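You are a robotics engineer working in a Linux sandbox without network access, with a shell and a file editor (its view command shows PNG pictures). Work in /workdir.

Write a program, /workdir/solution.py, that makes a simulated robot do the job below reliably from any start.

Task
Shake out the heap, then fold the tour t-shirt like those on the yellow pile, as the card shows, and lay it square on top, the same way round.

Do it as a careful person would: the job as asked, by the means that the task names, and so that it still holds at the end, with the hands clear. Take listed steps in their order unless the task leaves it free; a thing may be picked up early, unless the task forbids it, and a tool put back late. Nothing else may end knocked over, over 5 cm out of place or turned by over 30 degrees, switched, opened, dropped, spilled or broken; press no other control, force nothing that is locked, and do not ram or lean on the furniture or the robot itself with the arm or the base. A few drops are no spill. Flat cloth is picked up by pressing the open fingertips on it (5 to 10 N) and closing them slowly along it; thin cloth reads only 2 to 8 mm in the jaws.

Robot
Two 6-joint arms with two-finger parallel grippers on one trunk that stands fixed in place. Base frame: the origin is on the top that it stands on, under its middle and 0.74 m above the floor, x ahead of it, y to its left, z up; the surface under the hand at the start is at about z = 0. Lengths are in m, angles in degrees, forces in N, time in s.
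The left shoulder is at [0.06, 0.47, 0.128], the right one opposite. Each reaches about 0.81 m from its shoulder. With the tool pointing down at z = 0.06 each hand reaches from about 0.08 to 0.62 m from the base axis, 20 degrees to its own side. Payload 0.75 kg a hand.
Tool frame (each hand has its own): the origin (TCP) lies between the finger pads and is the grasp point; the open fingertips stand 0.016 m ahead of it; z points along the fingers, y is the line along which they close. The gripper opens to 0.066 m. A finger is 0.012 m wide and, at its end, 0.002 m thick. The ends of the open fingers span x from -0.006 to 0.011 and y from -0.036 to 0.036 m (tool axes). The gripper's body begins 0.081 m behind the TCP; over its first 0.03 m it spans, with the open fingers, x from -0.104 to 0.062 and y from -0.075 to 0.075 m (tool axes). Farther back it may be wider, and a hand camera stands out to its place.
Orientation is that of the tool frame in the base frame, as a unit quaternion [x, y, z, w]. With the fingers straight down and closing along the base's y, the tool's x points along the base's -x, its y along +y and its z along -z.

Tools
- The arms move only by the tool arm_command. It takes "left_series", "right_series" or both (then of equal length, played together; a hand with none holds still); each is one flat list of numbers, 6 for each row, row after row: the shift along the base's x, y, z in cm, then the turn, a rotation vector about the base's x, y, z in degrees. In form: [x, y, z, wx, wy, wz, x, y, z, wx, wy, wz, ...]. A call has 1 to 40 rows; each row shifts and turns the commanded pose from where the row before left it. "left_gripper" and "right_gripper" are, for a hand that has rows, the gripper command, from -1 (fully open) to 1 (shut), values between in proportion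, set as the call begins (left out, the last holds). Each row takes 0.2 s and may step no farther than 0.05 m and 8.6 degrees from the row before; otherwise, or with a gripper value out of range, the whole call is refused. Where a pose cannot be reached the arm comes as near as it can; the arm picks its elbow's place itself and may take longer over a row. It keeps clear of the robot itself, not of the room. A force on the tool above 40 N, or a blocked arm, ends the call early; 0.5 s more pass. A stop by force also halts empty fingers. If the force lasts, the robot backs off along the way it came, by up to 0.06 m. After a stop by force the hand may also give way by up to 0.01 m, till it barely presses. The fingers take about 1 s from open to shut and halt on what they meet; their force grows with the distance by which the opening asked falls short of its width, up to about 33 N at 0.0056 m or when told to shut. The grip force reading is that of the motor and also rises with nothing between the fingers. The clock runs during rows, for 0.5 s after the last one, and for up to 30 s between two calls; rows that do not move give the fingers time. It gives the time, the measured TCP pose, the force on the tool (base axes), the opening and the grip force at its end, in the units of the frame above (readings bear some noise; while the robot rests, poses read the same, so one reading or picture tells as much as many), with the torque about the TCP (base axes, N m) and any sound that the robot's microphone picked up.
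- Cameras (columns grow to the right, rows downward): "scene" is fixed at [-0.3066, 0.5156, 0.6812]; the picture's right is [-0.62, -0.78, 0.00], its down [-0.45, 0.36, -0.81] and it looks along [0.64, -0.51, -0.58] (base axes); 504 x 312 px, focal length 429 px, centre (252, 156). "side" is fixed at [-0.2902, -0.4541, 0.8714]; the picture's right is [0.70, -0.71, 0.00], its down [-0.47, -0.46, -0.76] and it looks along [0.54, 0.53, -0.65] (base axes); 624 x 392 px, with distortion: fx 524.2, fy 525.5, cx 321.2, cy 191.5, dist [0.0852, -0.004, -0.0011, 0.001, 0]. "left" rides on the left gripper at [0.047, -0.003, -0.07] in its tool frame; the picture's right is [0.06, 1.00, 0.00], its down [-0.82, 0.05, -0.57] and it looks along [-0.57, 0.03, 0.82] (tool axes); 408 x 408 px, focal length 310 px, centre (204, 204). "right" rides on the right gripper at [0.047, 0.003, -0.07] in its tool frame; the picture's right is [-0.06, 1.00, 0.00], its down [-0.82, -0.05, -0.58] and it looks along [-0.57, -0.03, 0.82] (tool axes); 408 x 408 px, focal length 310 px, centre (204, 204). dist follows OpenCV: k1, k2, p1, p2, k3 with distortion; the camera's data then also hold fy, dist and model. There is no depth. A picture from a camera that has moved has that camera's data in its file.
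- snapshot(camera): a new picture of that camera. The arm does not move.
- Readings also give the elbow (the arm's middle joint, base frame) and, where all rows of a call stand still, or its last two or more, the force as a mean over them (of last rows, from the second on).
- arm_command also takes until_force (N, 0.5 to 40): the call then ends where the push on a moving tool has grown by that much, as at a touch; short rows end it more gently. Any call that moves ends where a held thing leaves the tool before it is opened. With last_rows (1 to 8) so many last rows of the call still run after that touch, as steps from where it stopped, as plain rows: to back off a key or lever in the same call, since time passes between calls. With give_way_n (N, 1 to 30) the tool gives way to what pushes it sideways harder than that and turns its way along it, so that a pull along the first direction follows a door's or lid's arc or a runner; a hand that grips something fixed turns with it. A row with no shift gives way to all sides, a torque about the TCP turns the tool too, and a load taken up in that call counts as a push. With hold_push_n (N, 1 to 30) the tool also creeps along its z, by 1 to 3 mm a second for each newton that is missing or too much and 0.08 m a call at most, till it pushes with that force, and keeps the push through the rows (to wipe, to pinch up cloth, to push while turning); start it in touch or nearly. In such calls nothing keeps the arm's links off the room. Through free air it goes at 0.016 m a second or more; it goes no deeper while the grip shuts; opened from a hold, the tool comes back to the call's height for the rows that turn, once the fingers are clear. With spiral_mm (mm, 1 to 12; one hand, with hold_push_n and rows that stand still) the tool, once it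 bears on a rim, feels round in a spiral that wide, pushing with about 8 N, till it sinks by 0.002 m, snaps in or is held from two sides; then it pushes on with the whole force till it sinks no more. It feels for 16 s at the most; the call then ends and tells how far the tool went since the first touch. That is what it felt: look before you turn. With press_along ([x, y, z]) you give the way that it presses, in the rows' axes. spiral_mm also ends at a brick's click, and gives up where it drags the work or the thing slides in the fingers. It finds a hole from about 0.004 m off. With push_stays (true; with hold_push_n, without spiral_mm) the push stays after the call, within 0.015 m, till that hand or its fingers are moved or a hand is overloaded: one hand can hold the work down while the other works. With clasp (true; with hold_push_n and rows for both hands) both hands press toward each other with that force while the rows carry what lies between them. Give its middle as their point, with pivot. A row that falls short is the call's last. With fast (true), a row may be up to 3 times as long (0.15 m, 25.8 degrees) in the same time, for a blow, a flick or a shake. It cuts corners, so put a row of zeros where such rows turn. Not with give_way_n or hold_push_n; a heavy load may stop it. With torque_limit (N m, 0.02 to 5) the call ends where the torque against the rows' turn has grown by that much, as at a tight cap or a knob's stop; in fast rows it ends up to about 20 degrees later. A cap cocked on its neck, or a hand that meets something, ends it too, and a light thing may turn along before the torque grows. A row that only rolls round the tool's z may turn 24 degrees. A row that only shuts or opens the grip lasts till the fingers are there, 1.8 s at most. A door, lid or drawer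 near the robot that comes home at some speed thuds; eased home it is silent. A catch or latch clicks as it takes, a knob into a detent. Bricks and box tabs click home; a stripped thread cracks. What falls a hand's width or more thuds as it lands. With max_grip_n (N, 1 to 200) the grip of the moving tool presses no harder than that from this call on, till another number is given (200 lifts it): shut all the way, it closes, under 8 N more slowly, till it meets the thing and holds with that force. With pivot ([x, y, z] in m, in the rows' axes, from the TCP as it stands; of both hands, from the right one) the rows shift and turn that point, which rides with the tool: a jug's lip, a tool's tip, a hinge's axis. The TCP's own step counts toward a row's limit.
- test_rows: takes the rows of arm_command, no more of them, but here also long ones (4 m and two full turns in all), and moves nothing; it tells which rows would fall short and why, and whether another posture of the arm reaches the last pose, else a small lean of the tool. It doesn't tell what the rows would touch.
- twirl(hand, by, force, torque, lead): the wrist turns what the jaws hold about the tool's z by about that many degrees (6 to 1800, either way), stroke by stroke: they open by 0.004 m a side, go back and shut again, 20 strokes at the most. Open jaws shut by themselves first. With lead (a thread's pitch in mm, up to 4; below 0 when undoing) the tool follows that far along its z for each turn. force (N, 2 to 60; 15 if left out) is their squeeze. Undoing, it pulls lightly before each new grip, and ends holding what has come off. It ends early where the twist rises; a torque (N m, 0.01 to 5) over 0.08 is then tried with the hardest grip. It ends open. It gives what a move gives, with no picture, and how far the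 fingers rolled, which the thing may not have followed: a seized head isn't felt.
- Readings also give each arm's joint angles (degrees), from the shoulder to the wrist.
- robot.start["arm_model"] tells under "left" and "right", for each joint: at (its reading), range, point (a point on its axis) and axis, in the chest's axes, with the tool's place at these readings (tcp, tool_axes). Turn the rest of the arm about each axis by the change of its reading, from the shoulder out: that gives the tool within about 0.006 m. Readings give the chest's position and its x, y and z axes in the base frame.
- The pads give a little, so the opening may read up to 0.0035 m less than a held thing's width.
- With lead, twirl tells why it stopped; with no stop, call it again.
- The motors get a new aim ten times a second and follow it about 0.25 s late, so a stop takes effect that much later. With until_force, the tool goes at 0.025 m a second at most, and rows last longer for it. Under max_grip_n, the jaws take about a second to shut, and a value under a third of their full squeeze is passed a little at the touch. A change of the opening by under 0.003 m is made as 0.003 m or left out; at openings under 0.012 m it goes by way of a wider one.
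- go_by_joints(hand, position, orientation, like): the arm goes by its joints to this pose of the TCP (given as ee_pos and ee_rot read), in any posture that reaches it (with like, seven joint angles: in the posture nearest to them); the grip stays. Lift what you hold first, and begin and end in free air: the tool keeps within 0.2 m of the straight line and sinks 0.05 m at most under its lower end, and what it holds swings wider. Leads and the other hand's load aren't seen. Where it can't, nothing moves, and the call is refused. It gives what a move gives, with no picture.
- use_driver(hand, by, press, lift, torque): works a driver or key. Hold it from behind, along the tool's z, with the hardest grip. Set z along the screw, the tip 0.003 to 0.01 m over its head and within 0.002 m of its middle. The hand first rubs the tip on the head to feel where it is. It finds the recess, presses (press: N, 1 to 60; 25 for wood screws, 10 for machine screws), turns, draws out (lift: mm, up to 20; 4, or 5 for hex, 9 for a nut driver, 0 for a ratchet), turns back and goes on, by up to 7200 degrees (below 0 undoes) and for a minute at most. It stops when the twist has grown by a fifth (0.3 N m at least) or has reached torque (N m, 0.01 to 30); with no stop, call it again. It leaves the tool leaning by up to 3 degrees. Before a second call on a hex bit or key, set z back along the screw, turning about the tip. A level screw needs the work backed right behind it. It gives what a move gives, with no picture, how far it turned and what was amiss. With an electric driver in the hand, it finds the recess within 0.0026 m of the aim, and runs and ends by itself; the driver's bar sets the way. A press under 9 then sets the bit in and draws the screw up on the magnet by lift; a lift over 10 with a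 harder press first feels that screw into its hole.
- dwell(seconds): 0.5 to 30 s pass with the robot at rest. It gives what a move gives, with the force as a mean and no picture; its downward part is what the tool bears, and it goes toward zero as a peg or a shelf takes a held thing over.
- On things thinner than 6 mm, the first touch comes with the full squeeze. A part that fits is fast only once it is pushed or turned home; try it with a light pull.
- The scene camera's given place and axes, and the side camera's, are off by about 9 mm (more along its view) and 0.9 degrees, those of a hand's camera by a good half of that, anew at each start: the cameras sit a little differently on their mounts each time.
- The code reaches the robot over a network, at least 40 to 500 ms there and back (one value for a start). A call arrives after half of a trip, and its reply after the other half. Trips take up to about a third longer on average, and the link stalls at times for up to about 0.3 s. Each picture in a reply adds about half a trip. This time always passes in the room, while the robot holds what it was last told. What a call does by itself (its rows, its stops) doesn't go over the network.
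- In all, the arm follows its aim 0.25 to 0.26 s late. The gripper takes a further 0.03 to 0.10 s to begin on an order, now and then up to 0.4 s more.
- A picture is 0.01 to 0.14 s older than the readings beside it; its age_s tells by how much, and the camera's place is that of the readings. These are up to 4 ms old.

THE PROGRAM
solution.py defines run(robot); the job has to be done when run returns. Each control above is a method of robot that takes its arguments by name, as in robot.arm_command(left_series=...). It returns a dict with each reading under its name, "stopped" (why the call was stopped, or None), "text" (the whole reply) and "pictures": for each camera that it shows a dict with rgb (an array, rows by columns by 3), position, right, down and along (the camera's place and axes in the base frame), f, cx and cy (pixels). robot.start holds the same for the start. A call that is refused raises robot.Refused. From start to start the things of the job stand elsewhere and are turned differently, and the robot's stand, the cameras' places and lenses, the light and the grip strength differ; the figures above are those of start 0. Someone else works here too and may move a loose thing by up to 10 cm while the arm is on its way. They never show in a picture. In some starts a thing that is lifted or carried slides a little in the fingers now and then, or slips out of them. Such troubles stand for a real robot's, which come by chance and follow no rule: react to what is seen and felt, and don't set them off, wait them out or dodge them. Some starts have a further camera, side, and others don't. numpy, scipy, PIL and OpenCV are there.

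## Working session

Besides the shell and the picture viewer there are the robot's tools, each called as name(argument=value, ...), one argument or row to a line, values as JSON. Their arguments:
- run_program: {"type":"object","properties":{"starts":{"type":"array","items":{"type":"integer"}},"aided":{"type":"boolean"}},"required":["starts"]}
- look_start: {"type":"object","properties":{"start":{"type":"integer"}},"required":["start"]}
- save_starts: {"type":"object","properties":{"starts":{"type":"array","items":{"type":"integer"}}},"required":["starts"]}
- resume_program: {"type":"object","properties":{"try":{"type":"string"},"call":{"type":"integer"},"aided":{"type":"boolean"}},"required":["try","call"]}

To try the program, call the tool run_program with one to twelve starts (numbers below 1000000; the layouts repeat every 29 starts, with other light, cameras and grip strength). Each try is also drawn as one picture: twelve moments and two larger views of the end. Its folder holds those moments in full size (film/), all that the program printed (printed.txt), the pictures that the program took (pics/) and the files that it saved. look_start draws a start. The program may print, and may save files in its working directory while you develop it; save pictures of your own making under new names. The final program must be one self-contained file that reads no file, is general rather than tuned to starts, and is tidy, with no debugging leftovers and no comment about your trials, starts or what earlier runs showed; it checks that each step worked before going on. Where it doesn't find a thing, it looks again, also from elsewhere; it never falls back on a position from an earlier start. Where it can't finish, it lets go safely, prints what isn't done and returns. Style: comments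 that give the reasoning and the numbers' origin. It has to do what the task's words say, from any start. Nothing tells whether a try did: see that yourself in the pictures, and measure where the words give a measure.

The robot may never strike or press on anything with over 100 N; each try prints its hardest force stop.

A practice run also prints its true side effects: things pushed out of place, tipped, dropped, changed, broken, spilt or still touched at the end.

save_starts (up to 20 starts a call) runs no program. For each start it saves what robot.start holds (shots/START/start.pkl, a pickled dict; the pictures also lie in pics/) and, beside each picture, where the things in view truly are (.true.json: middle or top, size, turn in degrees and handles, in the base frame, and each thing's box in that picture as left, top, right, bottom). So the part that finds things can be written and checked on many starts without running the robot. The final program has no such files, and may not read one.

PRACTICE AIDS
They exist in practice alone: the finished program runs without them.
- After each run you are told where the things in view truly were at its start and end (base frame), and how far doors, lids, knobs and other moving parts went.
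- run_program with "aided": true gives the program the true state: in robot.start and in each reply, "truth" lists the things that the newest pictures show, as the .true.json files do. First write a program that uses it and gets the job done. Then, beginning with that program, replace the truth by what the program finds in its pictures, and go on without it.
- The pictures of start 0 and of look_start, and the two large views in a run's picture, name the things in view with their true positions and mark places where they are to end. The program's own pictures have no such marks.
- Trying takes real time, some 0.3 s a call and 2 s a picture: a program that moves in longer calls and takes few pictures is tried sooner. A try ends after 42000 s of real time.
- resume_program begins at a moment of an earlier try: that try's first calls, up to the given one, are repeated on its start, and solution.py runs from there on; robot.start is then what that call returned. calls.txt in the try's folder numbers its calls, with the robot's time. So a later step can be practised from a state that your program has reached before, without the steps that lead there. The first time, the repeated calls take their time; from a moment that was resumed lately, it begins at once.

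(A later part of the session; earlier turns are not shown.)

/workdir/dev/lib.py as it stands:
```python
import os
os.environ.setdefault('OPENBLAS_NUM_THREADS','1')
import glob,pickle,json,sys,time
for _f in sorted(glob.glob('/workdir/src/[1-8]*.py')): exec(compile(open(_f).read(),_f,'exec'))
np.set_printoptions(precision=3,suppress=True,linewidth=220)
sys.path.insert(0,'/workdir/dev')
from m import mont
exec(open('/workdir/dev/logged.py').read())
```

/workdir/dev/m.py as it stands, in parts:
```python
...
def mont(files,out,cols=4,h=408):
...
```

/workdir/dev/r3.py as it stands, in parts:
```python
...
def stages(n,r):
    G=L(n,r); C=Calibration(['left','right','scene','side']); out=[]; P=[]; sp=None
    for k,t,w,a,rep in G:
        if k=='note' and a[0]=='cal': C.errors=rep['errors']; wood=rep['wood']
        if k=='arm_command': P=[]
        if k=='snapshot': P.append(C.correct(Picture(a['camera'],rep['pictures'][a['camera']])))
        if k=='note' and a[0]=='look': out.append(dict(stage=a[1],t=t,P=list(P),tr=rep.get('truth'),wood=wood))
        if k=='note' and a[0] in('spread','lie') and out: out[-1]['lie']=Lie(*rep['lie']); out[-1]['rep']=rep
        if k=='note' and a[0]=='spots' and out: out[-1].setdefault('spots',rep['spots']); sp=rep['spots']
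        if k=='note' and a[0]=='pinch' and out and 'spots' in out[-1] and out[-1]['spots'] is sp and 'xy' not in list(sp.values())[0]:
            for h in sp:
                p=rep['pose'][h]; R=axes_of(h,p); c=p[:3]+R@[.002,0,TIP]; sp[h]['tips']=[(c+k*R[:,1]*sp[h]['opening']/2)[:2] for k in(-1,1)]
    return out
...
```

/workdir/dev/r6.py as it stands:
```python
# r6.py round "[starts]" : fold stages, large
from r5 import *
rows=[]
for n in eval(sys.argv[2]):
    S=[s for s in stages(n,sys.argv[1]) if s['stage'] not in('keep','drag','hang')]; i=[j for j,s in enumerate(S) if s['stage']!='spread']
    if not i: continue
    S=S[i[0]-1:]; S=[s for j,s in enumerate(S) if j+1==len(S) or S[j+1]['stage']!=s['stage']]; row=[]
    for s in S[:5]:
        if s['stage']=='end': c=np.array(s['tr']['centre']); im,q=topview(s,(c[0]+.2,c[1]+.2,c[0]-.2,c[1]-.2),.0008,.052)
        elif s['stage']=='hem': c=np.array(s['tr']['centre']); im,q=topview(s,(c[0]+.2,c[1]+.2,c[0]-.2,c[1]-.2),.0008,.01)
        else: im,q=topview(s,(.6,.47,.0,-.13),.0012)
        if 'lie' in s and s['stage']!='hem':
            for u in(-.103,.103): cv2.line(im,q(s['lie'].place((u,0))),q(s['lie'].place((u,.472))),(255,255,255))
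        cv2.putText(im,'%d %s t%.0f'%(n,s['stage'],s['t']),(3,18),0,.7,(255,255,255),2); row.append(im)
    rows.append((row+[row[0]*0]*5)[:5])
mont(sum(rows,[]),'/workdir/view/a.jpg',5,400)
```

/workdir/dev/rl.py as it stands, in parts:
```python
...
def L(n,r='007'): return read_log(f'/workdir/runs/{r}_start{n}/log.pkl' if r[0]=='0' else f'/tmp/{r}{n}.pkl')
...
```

run_program(
  starts=[0,28,21,11,8,18,3,1,2,5,6,23],
  aided=true,
)

```text
start 0: the program ran to its end; ended at 260 s after 155 calls; force stops 0; side effects: none; picture: runs/010_start0/film.png
truly, at the start (base frame, m): tour t-shirt middle [0.127, 0.139, 0.035], its own corners (two of the hem, then the upper outer ends) [[0.102, 0.199, 0.001], [0.149, 0.148, 0.001], [0.115, 0.033, 0.002], [0.087, 0.115, 0.001]], the middle of its top edge [0.106, 0.124, 0.078], 17% lying open; orange patch plug middle [0.278, -0.539, 0.007], turned 11.0 degrees; orange patch plug middle [0.242, -0.539, 0.007], turned 172.0 degrees; red patch plug middle [0.203, -0.539, 0.007], turned 8.0 degrees; orange patch lead middle [0.26, -0.65, 0.003]; folding card middle [0.556, -0.136, 0.133], turned -95.0 degrees; folded tour t-shirt middle [0.061, -0.228, 0.031], turned -74.0 degrees
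truly, at the end (base frame, m): tour t-shirt middle [0.336, 0.224, 0.01], its own corners (two of the hem, then the upper outer ends) [[0.367, -0.058, 0.003], [0.324, 0.06, 0.02], [0.361, 0.428, 0.006], [0.182, 0.16, 0.001]], the middle of its top edge [0.299, 0.414, 0.002], 53% lying open

start 28: the program ran to its end; ended at 284 s after 177 calls; force stops 0; side effects: none; picture: runs/010_start28/film.png
truly, at the start (base frame, m): tour t-shirt middle [0.177, 0.189, 0.035], its own corners (two of the hem, then the upper outer ends) [[0.152, 0.249, 0.001], [0.199, 0.198, 0.001], [0.165, 0.083, 0.002], [0.137, 0.165, 0.001]], the middle of its top edge [0.156, 0.174, 0.078], 17% lying open; orange patch plug middle [0.328, -0.489, 0.007], turned 11.0 degrees; orange patch plug middle [0.292, -0.489, 0.007], turned 172.0 degrees; red patch plug middle [0.253, -0.489, 0.007], turned 8.0 degrees; orange patch lead middle [0.31, -0.6, 0.003]; red patch plug middle [0.217, -0.489, 0.007], turned 155.0 degrees; red patch lead middle [0.235, -0.6, 0.003]; folded tour t-shirt middle [0.158, -0.17, 0.031], turned -89.0 degrees; folded tour t-shirt middle [0.153, -0.176, 0.01], turned -92.0 degrees; folding card middle [0.594, -0.083, 0.133], turned -90.0 degrees
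truly, at the end (base frame, m): tour t-shirt middle [0.295, 0.199, 0.005], its own corners (two of the hem, then the upper outer ends) [[0.45, -0.046, 0.004], [0.137, -0.021, 0.002], [0.063, 0.281, 0.005], [0.552, 0.328, 0.008]], the middle of its top edge [0.283, 0.406, 0.002], 91% lying open

start 21: the program ran to its end; ended at 266 s after 163 calls; force stops 0; side effects: none; picture: runs/010_start21/film.png
truly, at the start (base frame, m): tour t-shirt middle [0.177, 0.139, 0.035], its own corners (two of the hem, then the upper outer ends) [[0.152, 0.199, 0.001], [0.199, 0.148, 0.001], [0.165, 0.033, 0.002], [0.137, 0.115, 0.001]], the middle of its top edge [0.156, 0.124, 0.078], 17% lying open; orange patch plug middle [0.328, -0.539, 0.007], turned 11.0 degrees; orange patch plug middle [0.292, -0.539, 0.007], turned 172.0 degrees; red patch plug middle [0.253, -0.539, 0.007], turned 8.0 degrees; red patch plug middle [0.217, -0.539, 0.007], turned 155.0 degrees; orange patch lead middle [0.31, -0.65, 0.003]; red patch lead middle [0.235, -0.65, 0.003]; folded tour t-shirt middle [0.128, -0.231, 0.031], turned -80.0 degrees; folded tour t-shirt middle [0.124, -0.238, 0.01], turned -82.0 degrees; folding card middle [0.625, -0.137, 0.133], turned -88.0 degrees
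truly, at the end (base frame, m): tour t-shirt middle [0.318, 0.17, 0.004], its own corners (two of the hem, then the upper outer ends) [[0.17, -0.078, 0.002], [0.484, -0.059, 0.011], [0.573, 0.291, 0.015], [0.054, 0.272, 0.001]], the middle of its top edge [0.318, 0.375, 0.002], 94% lying open

start 11: the program ran to its end; ended at 266 s after 170 calls; force stops 0; side effects: none; picture: runs/010_start11/film.png
truly, at the start (base frame, m): tour t-shirt middle [0.177, 0.139, 0.035], its own corners (two of the hem, then the upper outer ends) [[0.152, 0.199, 0.001], [0.199, 0.148, 0.001], [0.165, 0.033, 0.002], [0.137, 0.115, 0.001]], the middle of its top edge [0.156, 0.124, 0.078], 17% lying open; orange patch plug middle [0.328, -0.539, 0.007], turned 11.0 degrees; orange patch plug middle [0.292, -0.539, 0.007], turned 172.0 degrees; red patch plug middle [0.253, -0.539, 0.007], turned 8.0 degrees; red patch plug middle [0.217, -0.539, 0.007], turned 155.0 degrees; orange patch lead middle [0.31, -0.65, 0.003]; red patch lead middle [0.235, -0.65, 0.003]; folded tour t-shirt middle [0.177, -0.208, 0.031], turned -76.0 degrees; folded tour t-shirt middle [0.173, -0.215, 0.01], turned -79.0 degrees; folding card middle [0.61, -0.1, 0.133], turned -98.0 degrees
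truly, at the end (base frame, m): tour t-shirt middle [0.151, -0.251, 0.064], its own corners (two of the hem, then the upper outer ends) [[0.178, -0.236, 0.044], [0.233, -0.243, 0.066], [0.156, -0.203, 0.077], [0.18, -0.278, 0.047]], the middle of its top edge [0.25, -0.186, 0.043], 23% lying open; folded tour t-shirt middle [0.176, -0.212, 0.031], turned -78.0 degrees; folded tour t-shirt middle [0.174, -0.216, 0.01], turned -79.0 degrees

start 8: the program ran to its end; ended at 218 s after 144 calls; force stops 0; side effects: tour tee is still touched; picture: runs/010_start8/film.png
truly, at the start (base frame, m): tour t-shirt middle [0.177, 0.189, 0.035], its own corners (two of the hem, then the upper outer ends) [[0.152, 0.249, 0.001], [0.199, 0.198, 0.001], [0.165, 0.083, 0.002], [0.137, 0.165, 0.001]], the middle of its top edge [0.156, 0.174, 0.078], 17% lying open; orange patch plug middle [0.328, -0.489, 0.007], turned 11.0 degrees; orange patch plug middle [0.292, -0.489, 0.007], turned 172.0 degrees; red patch plug middle [0.253, -0.489, 0.007], turned 8.0 degrees; orange patch lead middle [0.31, -0.6, 0.003]; red patch plug middle [0.217, -0.489, 0.007], turned 155.0 degrees; red patch lead middle [0.235, -0.6, 0.003]; folded tour t-shirt middle [0.16, -0.22, 0.031], turned -79.0 degrees; folded tour t-shirt middle [0.155, -0.226, 0.01], turned -82.0 degrees
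truly, at the end (base frame, m): tour t-shirt middle [0.138, -0.262, 0.063], its own corners (two of the hem, then the upper outer ends) [[0.171, -0.259, 0.047], [0.184, -0.264, 0.046], [0.15, -0.199, 0.063], [0.18, -0.279, 0.064]], the middle of its top edge [0.241, -0.202, 0.045], 22% lying open; folded tour t-shirt middle [0.16, -0.219, 0.031], turned -80.0 degrees; folded tour t-shirt middle [0.156, -0.226, 0.01], turned -82.0 degrees

start 18: the program ran to its end; ended at 294 s after 187 calls; force stops 0; side effects: none; picture: runs/010_start18/film.png
truly, at the start (base frame, m): tour t-shirt middle [0.186, 0.163, 0.036], its own corners (two of the hem, then the upper outer ends) [[0.259, 0.159, 0.003], [0.174, 0.142, 0.02], [0.17, 0.264, 0.001], [0.24, 0.086, 0.001]], the middle of its top edge [0.093, 0.211, 0.003], 17% lying open; orange patch plug middle [0.328, -0.489, 0.007], turned 11.0 degrees; orange patch plug middle [0.292, -0.489, 0.007], turned 172.0 degrees; red patch plug middle [0.253, -0.489, 0.007], turned 8.0 degrees; orange patch lead middle [0.31, -0.6, 0.003]; red patch plug middle [0.217, -0.489, 0.007], turned 155.0 degrees; red patch lead middle [0.235, -0.6, 0.003]; folded tour t-shirt middle [0.14, -0.222, 0.031], turned -77.0 degrees; folded tour t-shirt middle [0.136, -0.229, 0.01], turned -79.0 degrees
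truly, at the end (base frame, m): tour t-shirt middle [0.277, 0.159, 0.007], its own corners (two of the hem, then the upper outer ends) [[0.163, -0.101, 0.011], [0.475, -0.008, 0.021], [0.499, 0.335, 0.005], [0.01, 0.242, 0.007]], the middle of its top edge [0.257, 0.323, 0.013], 84% lying open

start 3: the program ran to its end; ended at 255 s after 147 calls; force stops 0; side effects: none; picture: runs/010_start3/film.png
truly, at the start (base frame, m): tour t-shirt middle [0.194, 0.177, 0.036], its own corners (two of the hem, then the upper outer ends) [[0.121, 0.181, 0.003], [0.206, 0.198, 0.02], [0.21, 0.076, 0.001], [0.14, 0.254, 0.001]], the middle of its top edge [0.287, 0.129, 0.003], 17% lying open; orange patch plug middle [0.328, -0.489, 0.007], turned 11.0 degrees; orange patch plug middle [0.292, -0.489, 0.007], turned 172.0 degrees; red patch plug middle [0.253, -0.489, 0.007], turned 8.0 degrees; orange patch lead middle [0.31, -0.6, 0.003]; red patch plug middle [0.217, -0.489, 0.007], turned 155.0 degrees; red patch lead middle [0.235, -0.6, 0.003]; folded tour t-shirt middle [0.153, -0.239, 0.031], turned -97.0 degrees; folded tour t-shirt middle [0.147, -0.244, 0.01], turned -99.0 degrees
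truly, at the end (base frame, m): tour t-shirt middle [0.293, 0.158, 0.007], its own corners (two of the hem, then the upper outer ends) [[0.29, -0.09, 0.02], [0.258, -0.071, 0.01], [0.334, 0.284, 0.008], [0.24, 0.278, 0.016]], the middle of its top edge [0.306, 0.374, 0.004], 51% lying open

start 1: the program ran to its end; ended at 213 s after 138 calls; force stops 0; side effects: none; picture: runs/010_start1/film.png
truly, at the start (base frame, m): tour t-shirt middle [0.186, 0.163, 0.036], its own corners (two of the hem, then the upper outer ends) [[0.259, 0.159, 0.003], [0.174, 0.142, 0.02], [0.17, 0.264, 0.001], [0.24, 0.086, 0.001]], the middle of its top edge [0.093, 0.211, 0.003], 17% lying open; orange patch plug middle [0.328, -0.489, 0.007], turned 11.0 degrees; orange patch plug middle [0.292, -0.489, 0.007], turned 172.0 degrees; red patch plug middle [0.253, -0.489, 0.007], turned 8.0 degrees; orange patch lead middle [0.31, -0.6, 0.003]; red patch plug middle [0.217, -0.489, 0.007], turned 155.0 degrees; red patch lead middle [0.235, -0.6, 0.003]; folded tour t-shirt middle [0.168, -0.239, 0.031], turned -118.0 degrees; folded tour t-shirt middle [0.16, -0.242, 0.01], turned -121.0 degrees
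truly, at the end (base frame, m): tour t-shirt middle [0.147, -0.234, 0.063], its own corners (two of the hem, then the upper outer ends) [[0.155, -0.355, 0.028], [0.08, -0.319, 0.073], [0.197, -0.234, 0.061], [0.15, -0.284, 0.094]], the middle of its top edge [0.24, -0.2, 0.068], 25% lying open; folded tour t-shirt middle [0.168, -0.239, 0.031], turned -118.0 degrees; folded tour t-shirt middle [0.16, -0.242, 0.01], turned -121.0 degrees; red patch plug middle [0.217, -0.489, 0.007], turned 155.0 degrees; red patch plug middle [0.253, -0.489, 0.007], turned 8.0 degrees; orange patch plug middle [0.292, -0.489, 0.007], turned 172.0 degrees; orange patch plug middle [0.328, -0.489, 0.007], turned 11.0 degrees

start 2: the program ran to its end; ended at 288 s after 184 calls; force stops 0; side effects: none; picture: runs/010_start2/film.png
truly, at the start (base frame, m): tour t-shirt middle [0.186, 0.163, 0.036], its own corners (two of the hem, then the upper outer ends) [[0.259, 0.159, 0.003], [0.174, 0.142, 0.02], [0.17, 0.264, 0.001], [0.24, 0.086, 0.001]], the middle of its top edge [0.093, 0.211, 0.003], 17% lying open; orange patch plug middle [0.328, -0.489, 0.007], turned 11.0 degrees; orange patch plug middle [0.292, -0.489, 0.007], turned 172.0 degrees; red patch plug middle [0.253, -0.489, 0.007], turned 8.0 degrees; orange patch lead middle [0.31, -0.6, 0.003]; red patch plug middle [0.217, -0.489, 0.007], turned 155.0 degrees; red patch lead middle [0.235, -0.6, 0.003]; folded tour t-shirt middle [0.12, -0.251, 0.031], turned -95.0 degrees; folded tour t-shirt middle [0.114, -0.257, 0.01], turned -98.0 degrees; folding card middle [0.629, -0.109, 0.133], turned -87.0 degrees
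truly, at the end (base frame, m): tour t-shirt middle [0.071, -0.246, 0.068], its own corners (two of the hem, then the upper outer ends) [[0.011, -0.271, 0.093], [0.116, -0.341, 0.085], [0.11, -0.218, 0.055], [0.057, -0.189, 0.087]], the middle of its top edge [0.178, -0.186, 0.057], 20% lying open; folded tour t-shirt middle [0.12, -0.25, 0.031], turned -95.0 degrees; folded tour t-shirt middle [0.114, -0.256, 0.01], turned -98.0 degrees; red patch plug middle [0.217, -0.489, 0.007], turned 155.0 degrees; red patch plug middle [0.253, -0.489, 0.007], turned 8.0 degrees; orange patch plug middle [0.292, -0.489, 0.007], turned 172.0 degrees; orange patch plug middle [0.328, -0.489, 0.007], turned 11.0 degrees

start 5: the program ran to its end; ended at 290 s after 153 calls; force stops 0; side effects: none; picture: runs/010_start5/film.png
truly, at the start (base frame, m): tour t-shirt middle [0.194, 0.127, 0.036], its own corners (two of the hem, then the upper outer ends) [[0.121, 0.131, 0.003], [0.206, 0.148, 0.02], [0.21, 0.026, 0.001], [0.14, 0.204, 0.001]], the middle of its top edge [0.287, 0.079, 0.003], 17% lying open; orange patch plug middle [0.328, -0.539, 0.007], turned 11.0 degrees; orange patch plug middle [0.292, -0.539, 0.007], turned 172.0 degrees; red patch plug middle [0.253, -0.539, 0.007], turned 8.0 degrees; red patch plug middle [0.217, -0.539, 0.007], turned 155.0 degrees; orange patch lead middle [0.31, -0.65, 0.003]; red patch lead middle [0.235, -0.65, 0.003]; folded tour t-shirt middle [0.115, -0.21, 0.031], turned -75.0 degrees; folded tour t-shirt middle [0.111, -0.217, 0.01], turned -78.0 degrees
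truly, at the end (base frame, m): tour t-shirt middle [0.328, 0.146, 0.014], its own corners (two of the hem, then the upper outer ends) [[0.262, 0.331, 0.005], [0.391, 0.371, 0.003], [0.258, 0.089, 0.006], [0.236, 0.007, 0.008]], the middle of its top edge [0.398, -0.049, 0.002], 53% lying open

start 6: the program ran to its end; ended at 281 s after 151 calls; force stops 0; side effects: none; picture: runs/010_start6/film.png
truly, at the start (base frame, m): tour t-shirt middle [0.194, 0.177, 0.036], its own corners (two of the hem, then the upper outer ends) [[0.121, 0.181, 0.003], [0.206, 0.198, 0.02], [0.21, 0.076, 0.001], [0.14, 0.254, 0.001]], the middle of its top edge [0.287, 0.129, 0.003], 17% lying open; orange patch plug middle [0.328, -0.489, 0.007], turned 11.0 degrees; orange patch plug middle [0.292, -0.489, 0.007], turned 172.0 degrees; red patch plug middle [0.253, -0.489, 0.007], turned 8.0 degrees; orange patch lead middle [0.31, -0.6, 0.003]; red patch plug middle [0.217, -0.489, 0.007], turned 155.0 degrees; red patch lead middle [0.235, -0.6, 0.003]; folded tour t-shirt middle [0.164, -0.195, 0.031], turned -83.0 degrees; folded tour t-shirt middle [0.159, -0.202, 0.01], turned -85.0 degrees
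truly, at the end (base frame, m): tour t-shirt middle [0.358, 0.219, 0.009], its own corners (two of the hem, then the upper outer ends) [[0.26, 0.087, 0.004], [0.428, -0.041, 0.003], [0.163, 0.177, 0.001], [0.399, 0.44, 0.017]], the middle of its top edge [0.321, 0.399, 0.004], 59% lying open

start 23: the program ran to its end; ended at 282 s after 169 calls; force stops 0; side effects: none; picture: runs/010_start23/film.png
truly, at the start (base frame, m): tour t-shirt middle [0.177, 0.189, 0.035], its own corners (two of the hem, then the upper outer ends) [[0.152, 0.249, 0.001], [0.199, 0.198, 0.001], [0.165, 0.083, 0.002], [0.137, 0.165, 0.001]], the middle of its top edge [0.156, 0.174, 0.078], 17% lying open; orange patch plug middle [0.328, -0.489, 0.007], turned 11.0 degrees; orange patch plug middle [0.292, -0.489, 0.007], turned 172.0 degrees; red patch plug middle [0.253, -0.489, 0.007], turned 8.0 degrees; orange patch lead middle [0.31, -0.6, 0.003]; red patch plug middle [0.217, -0.489, 0.007], turned 155.0 degrees; red patch lead middle [0.235, -0.6, 0.003]; folded tour t-shirt middle [0.106, -0.189, 0.031], turned -83.0 degrees; folded tour t-shirt middle [0.101, -0.195, 0.01], turned -85.0 degrees
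truly, at the end (base frame, m): tour t-shirt middle [0.309, 0.195, 0.007], its own corners (two of the hem, then the upper outer ends) [[0.334, -0.046, 0.02], [0.306, -0.049, 0.016], [0.35, 0.327, 0.016], [0.257, 0.322, 0.016]], the middle of its top edge [0.305, 0.408, 0.002], 49% lying open
```

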